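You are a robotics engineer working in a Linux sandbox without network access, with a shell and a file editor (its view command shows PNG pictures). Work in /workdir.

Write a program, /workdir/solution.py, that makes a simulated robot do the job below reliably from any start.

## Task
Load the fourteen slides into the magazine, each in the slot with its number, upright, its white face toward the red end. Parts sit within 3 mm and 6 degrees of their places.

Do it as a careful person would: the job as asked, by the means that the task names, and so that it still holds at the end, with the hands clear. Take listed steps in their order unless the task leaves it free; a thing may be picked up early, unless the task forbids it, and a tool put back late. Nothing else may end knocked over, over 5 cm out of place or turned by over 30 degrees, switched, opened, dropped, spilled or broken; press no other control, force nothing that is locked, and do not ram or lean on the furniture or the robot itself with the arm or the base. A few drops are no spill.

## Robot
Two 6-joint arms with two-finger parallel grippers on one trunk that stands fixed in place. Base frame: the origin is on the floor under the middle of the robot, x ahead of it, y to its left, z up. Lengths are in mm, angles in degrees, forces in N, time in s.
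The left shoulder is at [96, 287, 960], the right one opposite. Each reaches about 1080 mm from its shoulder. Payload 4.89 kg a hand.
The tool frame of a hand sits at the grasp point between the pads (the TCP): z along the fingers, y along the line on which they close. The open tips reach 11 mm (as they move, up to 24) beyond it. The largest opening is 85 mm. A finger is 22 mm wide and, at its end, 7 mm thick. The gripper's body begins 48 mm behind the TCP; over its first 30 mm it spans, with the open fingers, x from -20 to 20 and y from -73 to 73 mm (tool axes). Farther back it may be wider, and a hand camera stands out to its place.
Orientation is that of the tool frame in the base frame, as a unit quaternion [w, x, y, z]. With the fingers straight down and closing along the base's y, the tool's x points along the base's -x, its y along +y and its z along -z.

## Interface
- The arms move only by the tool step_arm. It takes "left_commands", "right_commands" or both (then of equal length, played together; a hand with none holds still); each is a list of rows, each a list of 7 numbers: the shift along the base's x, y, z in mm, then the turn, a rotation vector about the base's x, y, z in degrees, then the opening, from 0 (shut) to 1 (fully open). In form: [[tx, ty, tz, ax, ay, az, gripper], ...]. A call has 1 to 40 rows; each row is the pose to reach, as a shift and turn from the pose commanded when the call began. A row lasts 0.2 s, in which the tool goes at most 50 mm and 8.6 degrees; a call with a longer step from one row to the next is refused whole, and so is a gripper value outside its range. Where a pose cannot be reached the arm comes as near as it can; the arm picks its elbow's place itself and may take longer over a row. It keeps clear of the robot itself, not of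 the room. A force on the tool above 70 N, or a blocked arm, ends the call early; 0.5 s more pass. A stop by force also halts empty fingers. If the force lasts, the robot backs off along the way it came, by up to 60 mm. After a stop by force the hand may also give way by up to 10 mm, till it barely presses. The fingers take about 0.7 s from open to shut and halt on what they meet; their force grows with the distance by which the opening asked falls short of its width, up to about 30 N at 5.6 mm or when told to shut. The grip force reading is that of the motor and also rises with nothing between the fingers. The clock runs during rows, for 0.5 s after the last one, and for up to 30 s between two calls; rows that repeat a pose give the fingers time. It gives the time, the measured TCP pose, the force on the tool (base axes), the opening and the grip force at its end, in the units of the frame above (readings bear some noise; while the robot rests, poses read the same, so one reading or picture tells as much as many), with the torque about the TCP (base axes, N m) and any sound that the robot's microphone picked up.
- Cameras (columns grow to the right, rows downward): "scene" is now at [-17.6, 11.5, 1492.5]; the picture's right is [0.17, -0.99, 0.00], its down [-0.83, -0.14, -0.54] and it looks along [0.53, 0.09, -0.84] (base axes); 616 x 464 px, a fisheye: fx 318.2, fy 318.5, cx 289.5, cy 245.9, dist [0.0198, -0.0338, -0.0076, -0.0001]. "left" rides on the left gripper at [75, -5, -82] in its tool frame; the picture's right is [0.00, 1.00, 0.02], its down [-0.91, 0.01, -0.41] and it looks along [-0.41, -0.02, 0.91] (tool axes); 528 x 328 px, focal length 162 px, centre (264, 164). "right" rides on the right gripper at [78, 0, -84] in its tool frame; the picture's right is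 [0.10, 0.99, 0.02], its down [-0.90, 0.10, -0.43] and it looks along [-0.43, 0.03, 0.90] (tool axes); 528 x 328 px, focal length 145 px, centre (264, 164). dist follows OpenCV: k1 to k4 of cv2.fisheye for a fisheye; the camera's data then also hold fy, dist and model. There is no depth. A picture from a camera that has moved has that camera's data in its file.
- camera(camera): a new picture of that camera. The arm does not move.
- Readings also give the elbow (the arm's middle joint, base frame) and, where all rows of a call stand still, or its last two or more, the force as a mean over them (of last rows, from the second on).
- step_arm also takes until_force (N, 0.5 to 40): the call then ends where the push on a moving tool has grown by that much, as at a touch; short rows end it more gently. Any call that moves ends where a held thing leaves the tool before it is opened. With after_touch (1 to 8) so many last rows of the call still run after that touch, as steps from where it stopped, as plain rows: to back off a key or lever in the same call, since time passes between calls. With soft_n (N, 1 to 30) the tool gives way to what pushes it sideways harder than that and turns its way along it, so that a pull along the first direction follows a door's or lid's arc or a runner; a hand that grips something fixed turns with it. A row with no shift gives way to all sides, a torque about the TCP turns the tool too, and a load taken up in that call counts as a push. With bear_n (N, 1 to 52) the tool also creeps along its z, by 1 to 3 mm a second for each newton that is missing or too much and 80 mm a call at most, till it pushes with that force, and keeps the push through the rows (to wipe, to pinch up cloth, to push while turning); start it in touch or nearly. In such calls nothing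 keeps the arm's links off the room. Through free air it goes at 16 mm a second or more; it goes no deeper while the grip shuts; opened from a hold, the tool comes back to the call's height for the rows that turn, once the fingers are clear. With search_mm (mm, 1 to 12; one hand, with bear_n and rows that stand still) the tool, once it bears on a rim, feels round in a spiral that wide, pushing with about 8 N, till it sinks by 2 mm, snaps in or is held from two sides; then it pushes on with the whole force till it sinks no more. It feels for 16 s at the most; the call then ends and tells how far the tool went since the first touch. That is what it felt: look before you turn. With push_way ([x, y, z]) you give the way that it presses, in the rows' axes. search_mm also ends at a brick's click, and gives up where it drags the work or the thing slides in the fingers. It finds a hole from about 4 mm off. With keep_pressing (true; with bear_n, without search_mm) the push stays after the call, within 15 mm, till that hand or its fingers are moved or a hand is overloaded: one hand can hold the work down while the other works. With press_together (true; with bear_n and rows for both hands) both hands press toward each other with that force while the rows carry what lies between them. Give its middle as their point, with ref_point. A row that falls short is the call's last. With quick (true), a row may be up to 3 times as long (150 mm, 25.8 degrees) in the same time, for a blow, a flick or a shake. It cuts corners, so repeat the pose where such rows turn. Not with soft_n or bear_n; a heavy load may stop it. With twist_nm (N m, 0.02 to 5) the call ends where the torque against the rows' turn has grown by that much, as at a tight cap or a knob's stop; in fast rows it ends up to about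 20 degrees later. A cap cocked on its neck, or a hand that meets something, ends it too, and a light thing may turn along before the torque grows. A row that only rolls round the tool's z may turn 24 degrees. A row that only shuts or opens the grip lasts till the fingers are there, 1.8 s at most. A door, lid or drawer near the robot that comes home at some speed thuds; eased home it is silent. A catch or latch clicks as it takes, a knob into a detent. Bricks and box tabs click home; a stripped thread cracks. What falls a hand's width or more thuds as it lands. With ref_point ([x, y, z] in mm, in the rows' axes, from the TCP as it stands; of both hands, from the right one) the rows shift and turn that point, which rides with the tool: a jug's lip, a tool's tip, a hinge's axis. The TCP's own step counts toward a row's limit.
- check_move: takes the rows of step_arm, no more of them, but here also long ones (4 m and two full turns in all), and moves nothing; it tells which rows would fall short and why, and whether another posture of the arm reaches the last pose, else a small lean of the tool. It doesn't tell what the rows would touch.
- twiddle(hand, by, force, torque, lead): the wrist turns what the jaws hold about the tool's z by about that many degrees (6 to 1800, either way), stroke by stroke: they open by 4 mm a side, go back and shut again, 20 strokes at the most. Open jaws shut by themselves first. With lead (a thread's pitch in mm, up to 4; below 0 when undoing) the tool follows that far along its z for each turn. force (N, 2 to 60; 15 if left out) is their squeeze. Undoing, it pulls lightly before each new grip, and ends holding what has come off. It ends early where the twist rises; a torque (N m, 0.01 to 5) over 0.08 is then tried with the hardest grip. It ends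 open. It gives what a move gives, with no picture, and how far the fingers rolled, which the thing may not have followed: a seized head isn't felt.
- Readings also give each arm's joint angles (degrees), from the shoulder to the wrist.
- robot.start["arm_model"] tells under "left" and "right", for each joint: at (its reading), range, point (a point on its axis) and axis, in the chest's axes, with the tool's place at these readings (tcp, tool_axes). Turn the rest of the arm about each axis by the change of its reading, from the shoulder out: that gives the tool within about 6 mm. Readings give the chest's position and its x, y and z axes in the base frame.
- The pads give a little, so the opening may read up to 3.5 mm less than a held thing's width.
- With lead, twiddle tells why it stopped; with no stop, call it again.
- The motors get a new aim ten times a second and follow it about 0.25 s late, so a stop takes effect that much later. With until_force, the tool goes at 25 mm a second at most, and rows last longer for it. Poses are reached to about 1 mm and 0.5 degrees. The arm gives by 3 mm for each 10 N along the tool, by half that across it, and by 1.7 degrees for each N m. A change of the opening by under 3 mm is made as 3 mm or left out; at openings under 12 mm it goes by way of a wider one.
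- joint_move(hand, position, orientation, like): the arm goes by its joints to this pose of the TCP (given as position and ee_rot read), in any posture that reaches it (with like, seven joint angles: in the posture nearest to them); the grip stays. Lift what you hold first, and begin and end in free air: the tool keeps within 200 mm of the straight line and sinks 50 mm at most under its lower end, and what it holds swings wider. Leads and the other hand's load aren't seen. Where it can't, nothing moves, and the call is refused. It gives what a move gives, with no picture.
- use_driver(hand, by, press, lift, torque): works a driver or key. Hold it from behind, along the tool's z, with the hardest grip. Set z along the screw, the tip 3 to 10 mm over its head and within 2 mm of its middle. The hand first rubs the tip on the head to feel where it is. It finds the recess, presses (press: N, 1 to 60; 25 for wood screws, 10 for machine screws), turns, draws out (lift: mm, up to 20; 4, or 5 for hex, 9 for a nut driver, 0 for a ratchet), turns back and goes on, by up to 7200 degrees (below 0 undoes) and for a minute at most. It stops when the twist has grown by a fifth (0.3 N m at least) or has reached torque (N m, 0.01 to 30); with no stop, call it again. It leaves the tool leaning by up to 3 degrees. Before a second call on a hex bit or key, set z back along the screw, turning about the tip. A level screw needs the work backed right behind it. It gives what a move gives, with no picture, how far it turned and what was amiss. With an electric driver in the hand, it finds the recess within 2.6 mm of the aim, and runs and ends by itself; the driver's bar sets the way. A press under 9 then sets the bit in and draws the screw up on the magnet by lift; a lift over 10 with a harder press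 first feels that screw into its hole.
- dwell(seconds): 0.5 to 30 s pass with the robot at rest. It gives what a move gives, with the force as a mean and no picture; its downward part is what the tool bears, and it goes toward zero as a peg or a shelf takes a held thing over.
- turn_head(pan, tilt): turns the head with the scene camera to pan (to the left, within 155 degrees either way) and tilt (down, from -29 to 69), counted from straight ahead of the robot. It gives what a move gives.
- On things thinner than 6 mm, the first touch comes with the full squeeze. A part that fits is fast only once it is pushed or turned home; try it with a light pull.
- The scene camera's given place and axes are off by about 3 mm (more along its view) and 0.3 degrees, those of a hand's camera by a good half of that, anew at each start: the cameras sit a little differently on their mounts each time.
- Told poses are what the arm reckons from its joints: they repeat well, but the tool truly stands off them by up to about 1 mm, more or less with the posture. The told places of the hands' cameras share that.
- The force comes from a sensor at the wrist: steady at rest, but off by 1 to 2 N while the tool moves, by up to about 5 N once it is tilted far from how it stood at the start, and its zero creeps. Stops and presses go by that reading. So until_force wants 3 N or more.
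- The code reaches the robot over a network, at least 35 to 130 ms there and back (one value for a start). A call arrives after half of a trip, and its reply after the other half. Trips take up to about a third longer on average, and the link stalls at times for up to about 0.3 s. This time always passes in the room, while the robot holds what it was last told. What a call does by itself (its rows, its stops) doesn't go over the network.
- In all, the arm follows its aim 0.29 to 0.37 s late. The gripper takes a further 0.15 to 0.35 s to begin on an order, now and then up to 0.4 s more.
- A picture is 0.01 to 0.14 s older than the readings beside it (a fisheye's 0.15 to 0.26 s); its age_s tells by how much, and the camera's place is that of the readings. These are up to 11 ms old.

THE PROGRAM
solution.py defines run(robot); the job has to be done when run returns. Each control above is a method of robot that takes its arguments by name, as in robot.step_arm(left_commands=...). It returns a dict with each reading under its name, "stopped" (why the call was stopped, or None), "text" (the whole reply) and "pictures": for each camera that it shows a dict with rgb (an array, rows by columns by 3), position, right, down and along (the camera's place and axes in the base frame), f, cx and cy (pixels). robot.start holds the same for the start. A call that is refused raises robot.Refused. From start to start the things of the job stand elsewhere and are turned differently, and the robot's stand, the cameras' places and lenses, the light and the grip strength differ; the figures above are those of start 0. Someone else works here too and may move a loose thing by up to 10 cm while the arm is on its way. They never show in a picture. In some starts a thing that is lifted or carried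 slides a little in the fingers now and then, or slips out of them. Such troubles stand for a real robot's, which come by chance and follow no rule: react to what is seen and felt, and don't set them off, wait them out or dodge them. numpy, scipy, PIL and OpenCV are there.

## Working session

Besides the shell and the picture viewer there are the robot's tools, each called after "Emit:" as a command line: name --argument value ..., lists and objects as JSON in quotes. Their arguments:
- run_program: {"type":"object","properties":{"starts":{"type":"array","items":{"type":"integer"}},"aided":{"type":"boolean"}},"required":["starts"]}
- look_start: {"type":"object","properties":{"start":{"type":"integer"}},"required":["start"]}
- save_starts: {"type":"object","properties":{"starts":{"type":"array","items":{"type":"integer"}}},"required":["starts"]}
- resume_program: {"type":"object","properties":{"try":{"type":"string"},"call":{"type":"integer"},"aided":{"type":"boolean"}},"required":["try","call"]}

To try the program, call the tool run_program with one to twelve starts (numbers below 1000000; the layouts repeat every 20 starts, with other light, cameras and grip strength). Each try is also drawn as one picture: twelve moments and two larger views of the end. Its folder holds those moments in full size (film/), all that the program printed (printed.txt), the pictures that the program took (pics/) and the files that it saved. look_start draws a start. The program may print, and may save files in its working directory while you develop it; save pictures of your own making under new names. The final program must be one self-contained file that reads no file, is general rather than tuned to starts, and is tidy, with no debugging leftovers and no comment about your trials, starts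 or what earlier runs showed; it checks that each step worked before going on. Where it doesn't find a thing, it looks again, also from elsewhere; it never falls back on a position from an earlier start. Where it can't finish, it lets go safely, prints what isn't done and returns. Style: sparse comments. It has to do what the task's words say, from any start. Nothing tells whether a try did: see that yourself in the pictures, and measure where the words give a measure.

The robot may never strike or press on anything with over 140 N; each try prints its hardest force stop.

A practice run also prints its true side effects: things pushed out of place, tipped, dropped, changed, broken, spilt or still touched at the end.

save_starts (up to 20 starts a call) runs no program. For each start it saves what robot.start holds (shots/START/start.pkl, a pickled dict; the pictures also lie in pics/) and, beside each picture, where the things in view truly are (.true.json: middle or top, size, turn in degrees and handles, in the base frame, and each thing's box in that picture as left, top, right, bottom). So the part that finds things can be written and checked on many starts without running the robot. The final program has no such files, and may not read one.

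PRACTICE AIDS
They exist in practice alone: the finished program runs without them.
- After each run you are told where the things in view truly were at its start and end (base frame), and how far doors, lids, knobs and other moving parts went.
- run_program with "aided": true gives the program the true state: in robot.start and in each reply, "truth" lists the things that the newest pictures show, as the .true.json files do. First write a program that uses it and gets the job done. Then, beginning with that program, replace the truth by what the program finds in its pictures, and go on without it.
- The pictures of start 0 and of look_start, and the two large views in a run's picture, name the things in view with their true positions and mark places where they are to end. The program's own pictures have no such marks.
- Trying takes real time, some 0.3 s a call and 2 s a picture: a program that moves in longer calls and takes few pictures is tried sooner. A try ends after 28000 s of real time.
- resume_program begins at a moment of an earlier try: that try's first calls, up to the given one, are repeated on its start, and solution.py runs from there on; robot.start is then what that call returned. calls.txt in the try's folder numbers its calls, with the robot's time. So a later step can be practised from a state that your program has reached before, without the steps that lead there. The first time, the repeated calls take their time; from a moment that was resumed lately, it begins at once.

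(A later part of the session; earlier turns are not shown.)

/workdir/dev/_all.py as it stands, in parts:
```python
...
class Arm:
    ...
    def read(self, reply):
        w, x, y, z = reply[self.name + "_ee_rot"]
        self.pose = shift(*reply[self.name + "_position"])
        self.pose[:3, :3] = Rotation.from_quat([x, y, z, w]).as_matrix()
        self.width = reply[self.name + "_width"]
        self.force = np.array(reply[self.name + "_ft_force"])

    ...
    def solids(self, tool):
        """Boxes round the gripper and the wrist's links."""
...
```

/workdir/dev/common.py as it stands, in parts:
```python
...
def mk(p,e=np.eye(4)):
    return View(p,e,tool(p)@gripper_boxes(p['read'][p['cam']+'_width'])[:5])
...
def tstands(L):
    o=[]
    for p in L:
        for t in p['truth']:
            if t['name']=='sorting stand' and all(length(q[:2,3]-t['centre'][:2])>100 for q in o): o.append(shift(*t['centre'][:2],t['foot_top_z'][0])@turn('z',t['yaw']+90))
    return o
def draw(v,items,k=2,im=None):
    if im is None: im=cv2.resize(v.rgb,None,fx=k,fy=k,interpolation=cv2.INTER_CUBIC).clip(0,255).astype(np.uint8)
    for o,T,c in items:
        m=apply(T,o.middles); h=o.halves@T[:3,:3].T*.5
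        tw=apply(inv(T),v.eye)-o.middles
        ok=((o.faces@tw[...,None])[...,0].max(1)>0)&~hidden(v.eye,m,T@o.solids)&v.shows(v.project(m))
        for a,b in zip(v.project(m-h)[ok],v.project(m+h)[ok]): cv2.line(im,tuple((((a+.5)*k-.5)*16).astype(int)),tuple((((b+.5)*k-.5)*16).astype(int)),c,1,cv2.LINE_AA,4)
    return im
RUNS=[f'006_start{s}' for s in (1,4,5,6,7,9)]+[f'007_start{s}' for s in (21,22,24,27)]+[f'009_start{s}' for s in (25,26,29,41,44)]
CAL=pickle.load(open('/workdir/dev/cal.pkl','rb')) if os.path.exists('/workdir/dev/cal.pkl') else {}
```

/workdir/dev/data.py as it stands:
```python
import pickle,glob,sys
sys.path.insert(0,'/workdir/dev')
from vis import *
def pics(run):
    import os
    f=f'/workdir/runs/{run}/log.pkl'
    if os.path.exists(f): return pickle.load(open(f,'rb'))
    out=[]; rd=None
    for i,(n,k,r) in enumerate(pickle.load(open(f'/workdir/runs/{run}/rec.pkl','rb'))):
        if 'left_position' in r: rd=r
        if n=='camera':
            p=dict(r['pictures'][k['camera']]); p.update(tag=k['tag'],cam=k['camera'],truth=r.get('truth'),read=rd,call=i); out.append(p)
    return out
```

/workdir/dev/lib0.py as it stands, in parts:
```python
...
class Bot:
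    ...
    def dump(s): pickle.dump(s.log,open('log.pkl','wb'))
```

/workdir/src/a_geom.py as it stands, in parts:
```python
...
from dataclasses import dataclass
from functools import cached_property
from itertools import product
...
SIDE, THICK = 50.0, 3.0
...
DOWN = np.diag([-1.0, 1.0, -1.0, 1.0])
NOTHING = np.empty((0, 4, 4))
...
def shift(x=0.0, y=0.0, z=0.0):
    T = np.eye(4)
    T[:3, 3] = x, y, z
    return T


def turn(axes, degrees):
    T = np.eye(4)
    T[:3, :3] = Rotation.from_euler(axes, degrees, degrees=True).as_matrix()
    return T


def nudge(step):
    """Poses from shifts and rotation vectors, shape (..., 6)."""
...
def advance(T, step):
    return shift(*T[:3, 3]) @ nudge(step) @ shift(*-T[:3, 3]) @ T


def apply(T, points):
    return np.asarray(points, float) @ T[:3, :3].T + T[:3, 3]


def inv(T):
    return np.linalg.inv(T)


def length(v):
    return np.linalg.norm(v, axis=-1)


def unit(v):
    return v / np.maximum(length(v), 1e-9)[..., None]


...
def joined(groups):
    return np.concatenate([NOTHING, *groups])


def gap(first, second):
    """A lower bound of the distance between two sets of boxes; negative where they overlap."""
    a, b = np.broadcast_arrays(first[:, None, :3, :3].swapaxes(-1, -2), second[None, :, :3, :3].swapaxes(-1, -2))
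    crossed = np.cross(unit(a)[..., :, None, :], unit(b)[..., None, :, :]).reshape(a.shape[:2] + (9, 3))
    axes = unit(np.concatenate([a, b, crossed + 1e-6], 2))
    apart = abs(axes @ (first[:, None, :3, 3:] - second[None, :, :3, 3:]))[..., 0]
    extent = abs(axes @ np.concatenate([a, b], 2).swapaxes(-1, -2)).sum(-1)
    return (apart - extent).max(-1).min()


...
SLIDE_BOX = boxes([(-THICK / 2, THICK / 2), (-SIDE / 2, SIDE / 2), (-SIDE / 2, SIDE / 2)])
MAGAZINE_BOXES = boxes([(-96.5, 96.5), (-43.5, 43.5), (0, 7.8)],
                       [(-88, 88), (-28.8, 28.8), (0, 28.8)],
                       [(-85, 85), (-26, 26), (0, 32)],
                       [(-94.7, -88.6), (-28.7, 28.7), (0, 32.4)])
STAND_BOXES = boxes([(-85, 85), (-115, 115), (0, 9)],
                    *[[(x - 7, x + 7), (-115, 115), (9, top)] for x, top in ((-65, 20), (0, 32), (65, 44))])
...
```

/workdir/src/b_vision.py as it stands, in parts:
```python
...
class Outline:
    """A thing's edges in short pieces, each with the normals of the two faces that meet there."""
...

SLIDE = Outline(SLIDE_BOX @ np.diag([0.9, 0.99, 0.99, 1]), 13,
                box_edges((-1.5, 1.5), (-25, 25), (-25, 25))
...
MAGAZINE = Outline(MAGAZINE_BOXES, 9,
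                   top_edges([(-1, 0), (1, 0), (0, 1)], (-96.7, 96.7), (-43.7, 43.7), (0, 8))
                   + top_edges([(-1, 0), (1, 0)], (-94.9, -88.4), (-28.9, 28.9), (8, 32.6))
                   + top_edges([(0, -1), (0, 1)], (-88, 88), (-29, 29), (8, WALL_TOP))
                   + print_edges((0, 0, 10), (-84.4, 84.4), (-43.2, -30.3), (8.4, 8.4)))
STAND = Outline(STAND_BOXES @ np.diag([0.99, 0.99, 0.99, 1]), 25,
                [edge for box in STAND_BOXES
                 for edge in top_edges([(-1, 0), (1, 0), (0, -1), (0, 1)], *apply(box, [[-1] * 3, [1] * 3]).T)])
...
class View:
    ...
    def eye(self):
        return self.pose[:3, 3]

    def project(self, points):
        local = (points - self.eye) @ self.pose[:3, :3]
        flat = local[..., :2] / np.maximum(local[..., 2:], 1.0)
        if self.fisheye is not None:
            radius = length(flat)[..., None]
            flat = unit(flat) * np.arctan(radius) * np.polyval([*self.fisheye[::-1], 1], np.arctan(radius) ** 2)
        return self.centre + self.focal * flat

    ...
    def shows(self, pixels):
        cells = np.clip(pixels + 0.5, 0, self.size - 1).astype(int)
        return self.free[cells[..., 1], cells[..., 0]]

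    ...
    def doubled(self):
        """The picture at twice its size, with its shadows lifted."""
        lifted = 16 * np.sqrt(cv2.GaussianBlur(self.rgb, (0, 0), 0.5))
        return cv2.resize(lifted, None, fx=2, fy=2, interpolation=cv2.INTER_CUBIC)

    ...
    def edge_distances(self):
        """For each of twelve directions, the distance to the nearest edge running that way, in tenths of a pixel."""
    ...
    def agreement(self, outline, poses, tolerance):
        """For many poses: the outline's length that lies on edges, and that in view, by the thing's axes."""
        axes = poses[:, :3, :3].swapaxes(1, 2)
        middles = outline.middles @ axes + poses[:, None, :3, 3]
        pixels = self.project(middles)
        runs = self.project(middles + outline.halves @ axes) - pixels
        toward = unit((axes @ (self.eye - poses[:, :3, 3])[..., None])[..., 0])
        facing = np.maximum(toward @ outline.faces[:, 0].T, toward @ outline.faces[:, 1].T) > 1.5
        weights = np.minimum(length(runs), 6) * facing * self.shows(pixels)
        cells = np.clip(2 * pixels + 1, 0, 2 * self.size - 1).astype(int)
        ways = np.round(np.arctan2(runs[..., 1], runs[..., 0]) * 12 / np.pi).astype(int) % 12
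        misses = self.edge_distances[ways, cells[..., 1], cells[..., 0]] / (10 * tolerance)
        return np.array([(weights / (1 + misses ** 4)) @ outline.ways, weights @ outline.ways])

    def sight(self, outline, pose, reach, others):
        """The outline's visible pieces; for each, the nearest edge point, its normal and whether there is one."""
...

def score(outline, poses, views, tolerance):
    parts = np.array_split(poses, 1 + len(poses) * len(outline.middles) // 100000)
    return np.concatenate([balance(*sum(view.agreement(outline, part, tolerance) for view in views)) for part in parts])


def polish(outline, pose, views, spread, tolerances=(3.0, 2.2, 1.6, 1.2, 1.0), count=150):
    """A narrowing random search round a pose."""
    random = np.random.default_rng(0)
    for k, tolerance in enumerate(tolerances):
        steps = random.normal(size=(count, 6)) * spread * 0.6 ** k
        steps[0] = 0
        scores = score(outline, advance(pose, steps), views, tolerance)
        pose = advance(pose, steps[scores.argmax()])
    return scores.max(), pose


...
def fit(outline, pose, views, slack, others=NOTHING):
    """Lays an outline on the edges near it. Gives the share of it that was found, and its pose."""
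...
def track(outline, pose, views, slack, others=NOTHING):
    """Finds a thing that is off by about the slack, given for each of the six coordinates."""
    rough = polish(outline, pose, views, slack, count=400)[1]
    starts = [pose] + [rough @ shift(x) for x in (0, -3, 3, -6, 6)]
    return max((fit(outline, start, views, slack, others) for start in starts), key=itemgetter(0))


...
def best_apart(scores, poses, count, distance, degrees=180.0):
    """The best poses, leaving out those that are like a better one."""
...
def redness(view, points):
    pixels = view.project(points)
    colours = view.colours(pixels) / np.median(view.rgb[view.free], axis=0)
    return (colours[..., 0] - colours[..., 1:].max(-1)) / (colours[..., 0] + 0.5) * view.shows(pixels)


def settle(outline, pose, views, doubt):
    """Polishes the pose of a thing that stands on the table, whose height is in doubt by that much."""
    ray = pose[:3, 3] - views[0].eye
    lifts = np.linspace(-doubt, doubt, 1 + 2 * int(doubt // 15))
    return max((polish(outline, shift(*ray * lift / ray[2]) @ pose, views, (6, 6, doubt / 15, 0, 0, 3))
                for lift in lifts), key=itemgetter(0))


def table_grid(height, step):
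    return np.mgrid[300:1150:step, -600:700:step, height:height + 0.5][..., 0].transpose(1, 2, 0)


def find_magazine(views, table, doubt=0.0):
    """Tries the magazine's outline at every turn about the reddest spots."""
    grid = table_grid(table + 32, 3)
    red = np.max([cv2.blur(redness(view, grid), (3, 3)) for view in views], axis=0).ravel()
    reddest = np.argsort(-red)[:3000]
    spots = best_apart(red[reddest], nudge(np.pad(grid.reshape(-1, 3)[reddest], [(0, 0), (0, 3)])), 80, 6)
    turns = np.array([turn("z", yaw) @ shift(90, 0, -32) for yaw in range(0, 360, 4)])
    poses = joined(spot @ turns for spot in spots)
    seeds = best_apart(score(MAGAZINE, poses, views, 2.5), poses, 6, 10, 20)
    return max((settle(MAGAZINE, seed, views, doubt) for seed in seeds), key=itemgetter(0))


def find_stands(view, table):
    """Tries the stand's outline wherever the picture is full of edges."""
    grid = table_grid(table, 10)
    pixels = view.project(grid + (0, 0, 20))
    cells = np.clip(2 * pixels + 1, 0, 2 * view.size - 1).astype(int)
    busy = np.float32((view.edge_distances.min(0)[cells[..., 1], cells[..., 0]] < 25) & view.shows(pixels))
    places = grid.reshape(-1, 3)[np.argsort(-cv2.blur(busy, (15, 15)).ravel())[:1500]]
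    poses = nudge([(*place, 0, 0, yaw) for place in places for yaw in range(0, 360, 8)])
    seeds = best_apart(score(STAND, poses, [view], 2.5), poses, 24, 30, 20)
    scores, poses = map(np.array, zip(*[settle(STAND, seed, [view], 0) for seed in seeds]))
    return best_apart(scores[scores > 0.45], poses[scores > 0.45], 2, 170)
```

```bash
cd /workdir && python - <<'E'
s=open('src/b_vision.py').read()
a=s.index("def settle(")
s=s[:a]+'''def table_grid(height, step):
    return np.mgrid[300:1150:step, -600:700:step, height:height + 0.5][..., 0].transpose(1, 2, 0)


def find_stands(view, table):
    """Tries the stand's outline wherever the picture is full of edges."""
    grid = table_grid(table, 10)
    pixels = view.project(grid + (0, 0, 20))
    cells = np.clip(2 * pixels + 1, 0, 2 * view.size - 1).astype(int)
    busy = np.float32((view.edge_distances.min(0)[cells[..., 1], cells[..., 0]] < 25) & view.shows(pixels))
    places = grid.reshape(-1, 3)[np.argsort(-cv2.blur(busy, (15, 15)).ravel())[:1500]]
    poses = nudge([(*place, 0, 0, yaw) for place in places for yaw in range(0, 360, 8)])
    seeds = best_apart(score(STAND, poses, [view], 2.5), poses, 24, 30, 20)
    scores, poses = map(np.array, zip(*[polish(STAND, seed, [view], (6, 6, 0, 0, 0, 3)) for seed in seeds]))
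    return best_apart(scores[scores > 0.55], poses[scores > 0.55], 2, 170)


def find_magazine(views, heights, stands=()):
    """Tries the magazine's outline at every turn about the reddest spots. Gives its score and pose."""
    turns = np.array([turn("z", yaw) @ shift(90, 0, -32) for yaw in range(0, 360, 3)])
    spots = []
    for height in heights:
        grid = table_grid(height + 32, 3)
        red = np.sum([cv2.blur(redness(view, grid), (3, 3)) for view in views], axis=0).ravel()
        reddest = np.argsort(-red)[:2000]
        spots += best_apart(red[reddest], nudge(np.pad(grid.reshape(-1, 3)[reddest], [(0, 0), (0, 3)])), 80, 5)
    poses = joined(spot @ turns for spot in spots)
    for stand in stands:
        poses = poses[(abs(apply(inv(stand), poses[:, :3, 3])[:, :2]) > (110, 140)).any(1)]
    seeds = best_apart(score(MAGAZINE, poses, views, 3.0), poses, 10, 8, 20)
    spread = (5, 5, np.ptp(heights) / len(heights) / 2, 0, 0, 2)
    return max((polish(MAGAZINE, seed, views, spread) for seed in seeds), key=itemgetter(0), default=(0.0, None))


def straight_edges(views, table, centre, radius):
    """Lines of about a slide's size that the views agree on, as poses with y along them, and their lengths."""
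    heights = table + np.mgrid[2:92:2.5, -10:11:10].reshape(2, -1).T @ [[1, 1], [1, -1]]
    found = []
    for view in views:
        lines = cv2.createLineSegmentDetector().detect(np.uint8(view.doubled.mean(-1).clip(0, 255)))[0]
        rays = view.rays(np.reshape([] if lines is None else lines, (-1, 2, 2)) / 2 - 0.25)
        rays = rays[(rays[..., 2] < -0.2).all(1)]
        ends = view.eye + rays[:, None] * ((heights - view.eye[2]) / rays[:, None, :, 2])[..., None]
        middles, runs = ends.mean(2), ends[:, :, 1] - ends[:, :, 0]
        likely = (length(runs) > 27) & (length(runs) < 57) & (length(middles[..., :2] - centre[:2]) < radius)
        likely &= (heights > table - 3).all(1)
        poses = np.tile(np.eye(4), likely.shape + (1, 1))
        level = unit(np.cross((0, 0, 1), runs))
        poses[..., :3, :] = np.stack([np.cross(unit(runs), level), unit(runs), level, middles], axis=-1)
        scores = np.zeros(likely.shape)
        scores[likely] = score(LINE, poses[likely], views, 1.3)
        scores -= 0.01 * np.minimum(abs(length(runs) - 48), abs(length(runs) - 35))
        for line, ranking in enumerate(np.argsort(-scores)[:, :3]):
            found += [(poses[line, k], length(runs[line, k])) for k in ranking if scores[line, k] > 0.45]
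    return found


def find_slides(views, table, centre, radius, solids):
    """Slides in any pose near a place: each straight edge is tried as one of a slide's."""
    rolls = np.array([turn("y", roll) for roll in range(0, 360, 15)])
    poses = []
    for edge, size in straight_edges(views, table, centre, radius):
        spare = (SIDE - size) / 2
        poses += [edge @ rolls @ shift(0, along, SIDE / 2) @ turn("x", quarter)
                  for along in ((0,) if spare < 3 else (-spare, spare)) for quarter in (0, 90)]
        if size < 40:
            poses.append(edge @ rolls @ shift(z=12))
    poses = joined(poses)
    poses = poses[lowest(poses @ SLIDE_BOX) > table - 6]
    seeds = best_apart(score(SLIDE, poses, views, 2.0), poses, 90, 12, 35)
    polished = [polish(SLIDE, seed, views, (2, 2, 2, 4, 4, 4), (2.0, 1.5, 1.2, 1.0), 80) for seed in seeds]
    return polished


'''
s=s.replace("SLIDE = Outline(",'''LINE = Outline(NOTHING, 6, [(np.array([0, -15, 0]), np.array([0, 15, 0]), [(12, 0, 0)] * 2)])
SLIDE = Outline(''')
open('src/b_vision.py','w').write(s)
s=open('src/a_geom.py').read()
s=s.replace('''def gap(first''','''def lowest(solids):
    return solids[..., 2, 3] - abs(solids[..., 2, :3]).sum(-1)


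def gap(first''')
open('src/a_geom.py','w').write(s)
E
cat > dev/t8.py <<'E'
from common import *
def groups():
    for r in RUNS:
        L=pics(r)
        for cam in('left','right'):
            P=[p for p in L if p['tag']=='survey' and p['cam']==cam]
            if not P: continue
            T,e=CAL[r,cam]; S=tstands(L); st=(max if cam=='left' else min)(S,key=lambda s:s[1,3])
            for g,c in ((P[:3],st[:3,3]),(P[3:6],T[:3,3]-[60,0,0])):
                if len(g)==3:
                    tr={tuple(t['centre']):t for p in g for t in p['truth'] if t['name']=='mounted slide' and length((t['centre']-c)[:2])<170}
                    yield r,cam,[mk(p,e) for p in g],T,S,c,list(tr.values())
if __name__=='__main__':
  ims=[]
  for r,cam,V,T,S,c,tr in groups():
    t=time.time(); solids=joined([T@MAGAZINE_BOXES]+[s@STAND_BOXES for s in S])
    F=find_slides(V,T[2,3],c,190,solids); t=time.time()-t
    F=[(s,p)+fit(SLIDE,p,V,(2,2,2,4,4,4),solids) for s,p in F]
    F=[(score(SLIDE,q[None],V,1)[0],p,sh,q) for s,p,sh,q in F]
    good=[max([(round(s,2),round(sh,2)) for s,p,sh,q in F if length(q[:3,3]-x['centre'])<3.5],default=(0,0)) for x in tr]
    bad=sorted([(round(s,2),round(sh,2),round(min([length(q[:3,3]-x['centre']) for x in tr],default=99))) for s,p,sh,q in F if all(length(q[:3,3]-x['centre'])>=3.5 for x in tr)])[::-1][:3]
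    print(r[4:],cam[0],round(t,1),' '.join('%d/%d'%(a*100,b*100) for a,b in sorted(good)),'|',' '.join('%d/%d@%d'%(a*100,b*100,d) for a,b,d in bad),flush=True)
E
python dev/t8.py
```

```text
start1 l 5.1 0/0 0/0 0/0 80/87 86/95 87/96 88/93 | 97/85@110 97/85@110 97/75@118
start1 r 3.7 65/72 69/75 74/77 74/89 79/75 79/88 80/89 | 94/77@67 94/77@67 90/78@56
start4 l 5.1 84/84 87/85 88/87 88/88 90/85 90/96 94/94 | 94/75@106 94/75@106 93/73@90
start4 r 4.0 0/0 64/76 71/93 75/82 77/72 82/82 85/91 | 96/85@59 95/85@59 94/85@59
start5 l 2.8 70/67 71/74 72/77 73/83 76/69 78/77 81/86 | 94/83@69 94/83@69 94/75@100
start5 r 4.1 74/78 76/88 80/89 80/93 82/95 83/91 89/87 | 96/85@90 96/85@90 96/85@89
start6 l 4.9 0/0 72/83 75/91 76/74 84/86 84/91 85/93 | 94/83@115 94/83@115 89/83@6
start6 r 5.9 0/0 0/0 66/76 77/80 81/80 82/89 84/94 | 96/85@99 96/85@84 96/85@84
start7 l 5.1 68/84 74/75 74/88 78/82 79/79 87/95 88/87 | 76/82@5 76/69@118 75/71@102
start7 r 4.6 77/90 79/90 82/88 82/96 86/93 86/95 91/92 | 83/71@110 82/77@102 81/72@101
start9 l 3.4 66/77 70/87 73/85 75/73 77/83 85/85 88/96 | 72/71@9 71/60@24 70/69@45
start9 r 6.5 77/91 85/85 85/96 88/92 90/85 92/95 96/94 97/96 | 93/81@47 90/89@4 89/86@5
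start25 l 3.7 0/0 63/81 78/83 86/95 | 86/87@5 86/86@5 86/86@5
start25 l 3.6 0/0 0/0 0/0 | 86/80@167 85/78@160 84/92@89
start25 r 2.8 86/95 87/88 92/93 | 78/72@44 77/81@70 77/80@63
start25 r 3.6 0/0 0/0 0/0 76/77 76/81 81/91 | 93/93@158 93/93@158 93/93@158
start26 l 3.5 88/82 | 74/66@135 73/66@5 72/64@137
start26 l 4.8 0/0 69/78 88/83 89/87 | 92/70@59 90/70@61 80/75@152
start26 r 3.8 64/66 86/85 | 74/57@101 73/69@169 72/66@209
start26 r 4.9 0/0 0/0 65/73 74/77 80/72 88/93 94/89 | 93/86@74 93/86@73 89/56@75
start41 l 3.4 86/95 89/93 89/94 | 97/88@185 87/62@190 82/62@194
start41 l 3.5 0/0 81/83 95/96 | 80/66@177 79/81@4 77/57@176
start41 r 2.2 77/83 | 76/69@49 70/66@145 70/62@169
start41 r 3.4 0/0 0/0 71/83 73/87 75/79 95/96 | 82/75@167 81/70@168 80/73@154
start44 l 4.6 86/88 88/87 | 89/82@225 89/81@235 89/80@219
start44 l 3.8 71/77 78/81 91/94 93/82 95/93 | 79/80@10 79/79@4 79/77@134
```

```bash
cd /workdir && python - <<'E'
s=open('src/b_vision.py').read()
s=s.replace('''        weights = np.minimum(length(runs), 6) * facing * self.shows(pixels)
''','''        weights = np.minimum(length(runs), 6) * facing
''').replace('''        return np.array([(weights / (1 + misses ** 4)) @ outline.ways, weights @ outline.ways])
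''','''        matched = np.where(self.shows(pixels), 1 / (1 + misses ** 4), 0.5)
        return np.array([weights * matched @ outline.ways, weights @ outline.ways])
''').replace("the outline's length that lies on edges, and that in view, by","the outline's length that lies on edges, and its whole length, by")
s=s.replace('''def polish(outline, pose, views, spread, tolerances=(3.0, 2.2, 1.6, 1.2, 1.0), count=150):
    """A narrowing random search round a pose."""''','''def polish(rate, pose, spread, tolerances=(3.0, 2.2, 1.6, 1.2, 1.0), count=150):
    """A narrowing random search round a pose."""''').replace("scores = score(outline, advance(pose, steps), views, tolerance)","scores = rate(advance(pose, steps), tolerance)")
s=s.replace("def score(outline, poses, views, tolerance)","def score(outline, views, poses, tolerance)")
s=s.replace("polish(outline, pose, views, slack, count=400)","polish(partial(score, outline, views), pose, slack, count=400)")
s=s.replace('''    seeds = best_apart(score(STAND, poses, [view], 2.5), poses, 24, 30, 20)''','''    rate = partial(score, STAND, [view])
    seeds = best_apart(rate(poses, 2.5), poses, 24, 30, 20)''').replace("polish(STAND, seed, [view], ","polish(rate, seed, ")
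s=s.replace('''    seeds = best_apart(score(MAGAZINE, poses, views, 3.0),''','''    rate = partial(score, MAGAZINE, views)
    seeds = best_apart(rate(poses, 3.0),''').replace("polish(MAGAZINE, seed, views, spread)","polish(rate, seed, spread)")
s=s.replace("score(LINE, poses[likely], views, 1.3)","score(LINE, views, poses[likely], 1.3)")
a=s.index("    poses = poses[lowest(")
s=s[:a]+'''    poses = poses[lowest(poses @ SLIDE_BOX) > table - 6]
    for solid in solids:
        inner = np.array([(0, y, z, 1) for y in (-15, 0, 15) for z in (-11, 11)])
        poses = poses[(abs((inv(solid) @ poses @ inner.T)[:, :3]).max(1) > 1).all(1)]
    poses = poses[likeness(views, poses) > 0.35]

    def rate(poses, tolerance):
        return score(SLIDE, views, poses, tolerance) * np.sqrt(likeness(views, poses))

    seeds = best_apart(rate(poses, 2.0), poses, 90, 12, 35)
    polished = [polish(rate, seed, (2, 2, 2, 4, 4, 4), (2.0, 1.5, 1.2, 1.0), 80) for seed in seeds]
    return polished


'''
s=s.replace('''def find_slides(''','''def likeness(views, poses):
    """How far each pose shows a plain frame round a window of other colours."""
    frame = [(y, z) for y in (-21.5, 21.5) for z in (-18, -8, 0, 8, 18)] + list(product((-12, 12), (-18.5, 18.5)))
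    spots = np.array(frame + list(product((-13, 0, 13), (-8, 0, 8))))
    total, weight = 0.0, 1e-6
    for view in views:
        toward = view.eye - poses[:, :3, 3]
        facing = (poses[:, :3, 0] * unit(toward)).sum(1)
        middles = poses[:, :3, 3] + poses[:, :3, 0] * np.sign(facing)[:, None] * THICK / 2
        pixels = view.project(middles[:, None] + spots @ poses[:, :3, 1:3].swapaxes(1, 2))
        cells = np.clip(2 * pixels + 1, 0, 2 * view.size - 1).astype(int)
        colours = np.log(view.doubled[cells[..., 1], cells[..., 0]].clip(0) + 30)
        colours -= np.median(colours[:, :len(frame)], axis=1, keepdims=True)
        light = colours.mean(2)
        alike = 1 / (1 + ((light / 0.07) ** 2 + (length(colours - light[..., None]) / 0.06) ** 2) ** 2)
        share = facing ** 2 / length(toward) * 1000 * view.shows(pixels).all(1)
        total += share * alike[:, :len(frame)].mean(1) * (1 - alike[:, len(frame):].mean(1))
        weight += share
    return total / (weight + 0.1)


def find_slides(''')
open('src/b_vision.py','w').write(s)
s=open('src/a_geom.py').read()
s=s.replace("import cached_property","import cached_property, partial")
open('src/a_geom.py','w').write(s)
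s=open('dev/t8.py').read()
s=s.replace("F=[(score(SLIDE,q[None],V,1)[0],p,sh,q) for s,p,sh,q in F]","F=[(np.sqrt(sh*score(SLIDE,V,q[None],1)[0]),p,likeness(V,q[None])[0],q) for s,p,sh,q in F]")
s=s.replace("default=(0,0))","default=(0,0),key=K)").replace(">=3.5 for x in tr)])",">=3.5 for x in tr)],key=K)").replace("  ims=[]\n","  ims=[]; K=lambda x:x[0]*x[1]**.5\n").replace("<3.5","<4").replace(">=3.5",">=20")
open('dev/t8.py','w').write(s)
E
python dev/t8.py
```

```text
start1 l 2.6 79/57 83/68 85/84 88/60 88/78 90/71 91/61 | 54/51@126 52/50@48 62/35@27
start1 r 2.1 68/71 72/67 78/57 80/54 82/80 83/52 85/65 | 62/62@47 61/49@37 67/34@31
start4 l 2.3 78/59 82/53 86/73 87/79 89/74 93/66 94/83 | 66/54@45 74/32@25 53/61@95
start4 r 2.1 66/60 70/56 70/88 75/49 77/73 82/65 88/64 | 55/48@26 47/54@51 59/28@37
start5 l 1.9 71/71 72/63 73/50 74/68 77/59 78/72 83/68 | 65/43@42 62/45@37 55/55@25
start5 r 2.3 77/63 82/73 85/53 87/62 87/65 87/70 89/49 | 61/54@20 60/43@21 62/40@21
start6 l 2.5 0/0 72/67 75/70 80/41 86/55 88/66 89/61 | 62/59@35 61/59@37 66/48@102
start6 r 2.6 68/61 74/63 79/53 83/70 87/66 87/72 89/66 | 70/54@101 61/44@54 56/49@46
start7 l 2.4 72/70 74/68 78/55 78/59 80/83 87/80 91/59 | 67/59@21 63/57@30 57/57@22
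start7 r 2.2 84/49 84/77 85/43 89/69 89/69 90/74 93/48 | 63/50@49 59/55@37 56/61@51
start9 l 2.0 72/65 73/68 79/55 79/67 80/63 88/68 92/69 | 61/53@20 56/45@20 51/44@23
start9 r 2.7 81/71 84/55 85/68 90/62 90/75 92/72 95/83 96/91 | 71/63@43 69/63@43 63/64@43
start25 l 1.9 67/32 81/73 82/63 90/61 | 69/55@48 60/64@21 60/43@53
start25 l 1.8 0/0 0/0 0/0 | 84/33@106 66/50@72 68/46@86
start25 r 2.0 88/61 90/30 92/97 | 67/54@26 56/51@24 68/33@64
start25 r 2.1 0/0 0/0 0/0 0/0 0/0 0/0 | 93/57@158 93/57@158 70/43@22
start26 l 2.1 88/55 | 50/74@140 55/60@138 54/54@255
start26 l 2.5 0/0 0/0 87/87 88/94 | 82/66@137 82/65@137 81/66@137
start26 r 2.1 66/62 85/98 | 70/82@206 74/72@207 71/74@208
start26 r 2.3 0/0 0/0 0/0 62/33 73/95 79/85 91/97 | 84/97@162 84/97@162 80/97@162
start41 l 1.9 90/72 91/67 92/75 | 71/56@74 69/48@74 74/41@74
start41 l 2.1 0/0 79/60 96/97 | 68/67@174 72/56@167 72/46@86
start41 r 1.7 80/55 | 47/68@147 47/56@23 48/52@160
start41 r 2.1 0/0 0/0 0/0 68/73 75/61 95/95 | 69/52@69 57/64@32 66/47@71
start44 l 2.4 86/85 90/81 | 66/56@207 72/47@217 77/41@188
start44 l 2.0 0/0 72/48 79/85 93/76 94/78 | 71/65@31 69/67@23 67/59@31
```

```bash
cd /workdir && cat > dev/t9.py <<'E'
from t8 import *
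out=[]
for gi,(r,cam,V,T,S,c,tr) in enumerate(groups()):
    solids=joined([T@MAGAZINE_BOXES]+[s@STAND_BOXES for s in S])
    F=find_slides(V,T[2,3],c,190,solids)
    F=[fit(SLIDE,p,V,(2,2,2,4,4,4),solids) for s,p in F]
    P=np.array([q for _,q in F]); sc=np.sqrt(np.array([s for s,_ in F])*score(SLIDE,V,P,1)*likeness(V,P))
    out.append([q for q in best_apart(sc,P,16,15) if length((q[:3,3]-c)[:2])<160])
pickle.dump(out,open('dev/cands.pkl','wb'))
E
python dev/t9.py; cat > dev/t10.py <<'E'
from t8 import *
C=pickle.load(open('dev/cands.pkl','rb')); A=[];B=[]
for cs,(r,cam,V,T,S,c,tr) in zip(C,groups()):
    solids=joined([T@MAGAZINE_BOXES]+[s@STAND_BOXES for s in S])
    for q in cs:
        d=min([length(q[:3,3]-x['centre']) for x in tr],default=99)
        sc=np.sqrt(fit(SLIDE,q,V,(2,2,2,4,4,4),solids)[0]*score(SLIDE,V,q[None],1)*likeness(V,q[None]))[0]
        ims=[]
        for v in V:
            im=np.pad(draw(v,[(SLIDE,q,(0,255,0))],2),((300,300),(300,300),(0,0))); x,y=np.clip((v.project(q[:3,3])*2).astype(int),-200,[1200,800])+300; ims.append(im[y-55:y+55,x-64:x+64])
        im=np.hstack(ims); cv2.putText(im,'%s%s %.2f %d'%(r[9:],cam[0],sc,d),(0,12),0,.45,(255,255,0))
        (A if d<4 else B).append((sc,im))
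A.sort(key=lambda x:x[0]); B.sort(key=lambda x:-x[0])
grid([i for _,i in A[:20]+B[:28]],4,gamma=.75)
E
python dev/t10.py
```

```text
(no output)
```

View /workdir/m1.png

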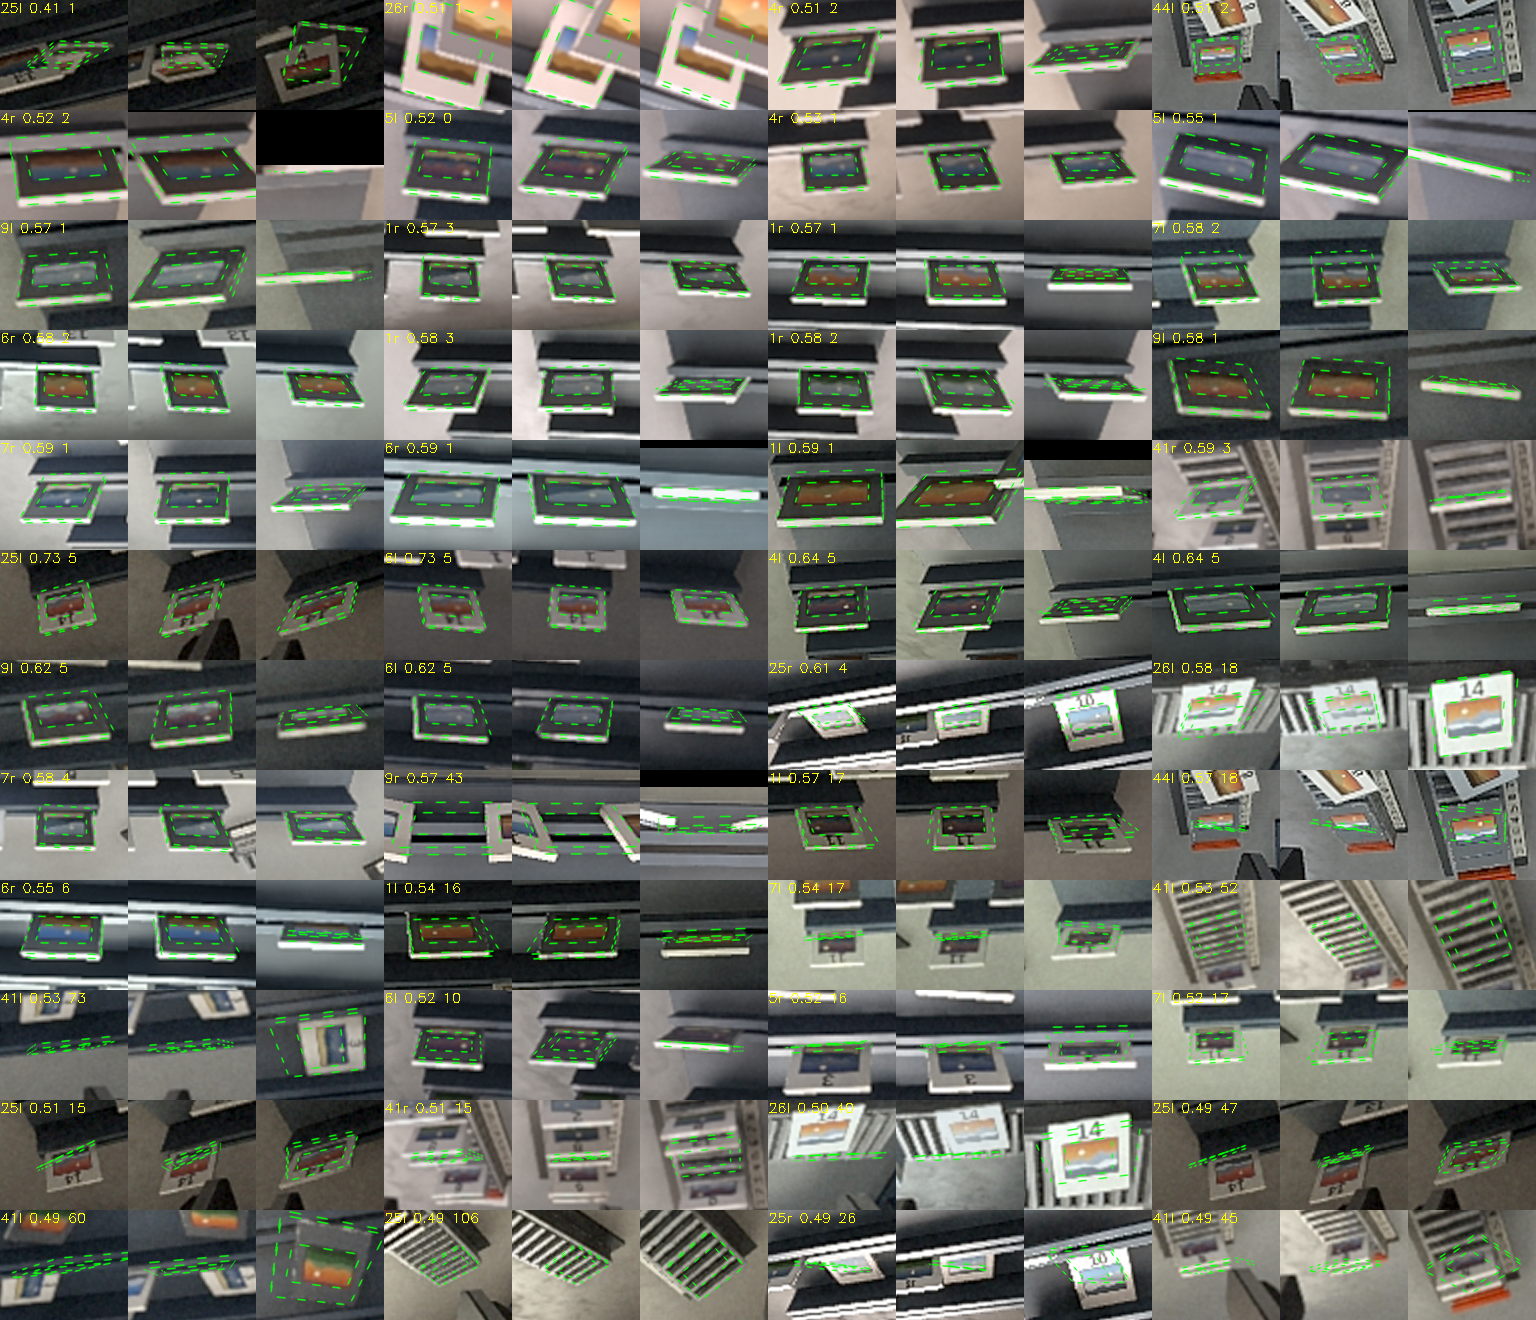

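```bash
cd /workdir && cat > dev/t11.py <<'E'
from t8 import *
from collections import defaultdict
def tp(t): return shift(*t['centre'])@turn('z',t['yaw']+90)@DOWN
if __name__=='__main__':
  C=pickle.load(open('dev/cands.pkl','rb')); R=[];RES=defaultdict(list)
  for cs,(r,cam,V,T,S,c,tr) in zip(C,groups()):
    if r[:3]!='006': break
    solids=joined([T@MAGAZINE_BOXES]+[s@STAND_BOXES for s in S])
    for t in tr:
        P=tp(t); q=min(cs,key=lambda q:length(q[:3,3]-P[:3,3]))
        sh,f=fit(SLIDE,P,V,(1,1,1,0,0,2),solids); sq=fit(SLIDE,q,V,(1,1,1,1,1,2),solids)[0]
        R.append([length(f[:3,3]-P[:3,3]),length(q[:3,3]-P[:3,3]),sh,sq,*score(SLIDE,V,np.array([f,q]),1),*likeness(V,np.array([f,q]))])
        for v in V:
            o=SLIDE; seen,fo,n,ex=v.sight(o,f,1.5,solids); m=o.middles[seen]
            res=((fo-v.project(apply(f,m)))*n).sum(1); eye=apply(inv(f),v.eye)
            sg=np.sign(((v.project(apply(f,m*1.05*[0,1,1]+m*[1,0,0]))-v.project(apply(f,m)))*n).sum(1))
            tw=eye-m; w=(o.faces[seen]@tw[...,None])[...,0]*v.focal[0]/length(tw)[:,None]**2
            if abs(unit(eye)[0])<.3: continue
            for i in range(len(m)):
                k=np.where(o.ways[seen][i]>0,0,m[i]); k=(float(k[0]*np.sign(eye[0])),abs(float(k[1])),float(k[2]),int(np.digitize(w[i].min(),[0.2,1.5])))
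                RES[k].append(res[i]*sg[i] if ex[i] else np.nan)
  R=np.array(R); print(R.mean(0)); print(R[np.argsort(-R[:,1])[:10]]); print(R[:,0].max(),R[:,2].min())
  for k in sorted(RES):
    a=np.array(RES[k])
    if len(a)>60: print(k,len(a),'ex %.2f in %.2f med %.2f mad %.2f'%(np.mean(a==a),np.mean(abs(a)<.8),np.nanmedian(a),np.nanmedian(abs(a-np.nanmedian(a)))))
E
python dev/t11.py
```

```text
[0.89 2.14 0.86 0.85 0.78 0.79 0.6  0.66]
[[ 0.85 10.18  0.81  0.85  0.71  0.69  0.45  0.49]
 [ 0.36  6.77  0.67  0.75  0.64  0.61  0.48  0.68]
 [ 1.05  5.77  0.77  0.81  0.76  0.77  0.54  0.63]
 [ 0.41  5.55  0.81  0.87  0.82  0.84  0.42  0.55]
 [ 0.52  5.47  0.7   0.78  0.72  0.7   0.45  0.69]
 [ 0.88  5.38  0.94  0.82  0.79  0.91  0.64  0.71]
 [ 0.76  5.19  0.67  0.81  0.67  0.68  0.68  0.72]
 [ 0.87  4.09  0.96  0.8   0.81  0.76  0.46  0.52]
 [ 1.16  3.86  0.86  0.79  0.82  0.77  0.58  0.73]
 [ 1.07  3.59  0.79  0.8   0.78  0.73  0.44  0.61]]
1.8536528962094232 0.6586782487126673
(-1.5, 0.0, -25.0, 0) 593 ex 1.00 in 0.81 med 0.37 mad 0.25
(1.5, 0.0, -25.0, 1) 447 ex 1.00 in 0.92 med -0.17 mad 0.19
(1.5, 0.0, -25.0, 2) 333 ex 1.00 in 0.96 med -0.16 mad 0.17
(1.5, 0.0, -12.0, 2) 585 ex 1.00 in 0.97 med 0.00 mad 0.24
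(1.5, 0.0, 12.0, 2) 576 ex 0.97 in 0.73 med 0.26 mad 0.37
(1.5, 18.0, 0.0, 2) 774 ex 1.00 in 0.94 med 0.04 mad 0.34
(1.5, 25.0, 0.0, 0) 883 ex 0.99 in 0.92 med -0.11 mad 0.19
(1.5, 25.0, 0.0, 1) 352 ex 0.99 in 0.91 med -0.08 mad 0.21
```

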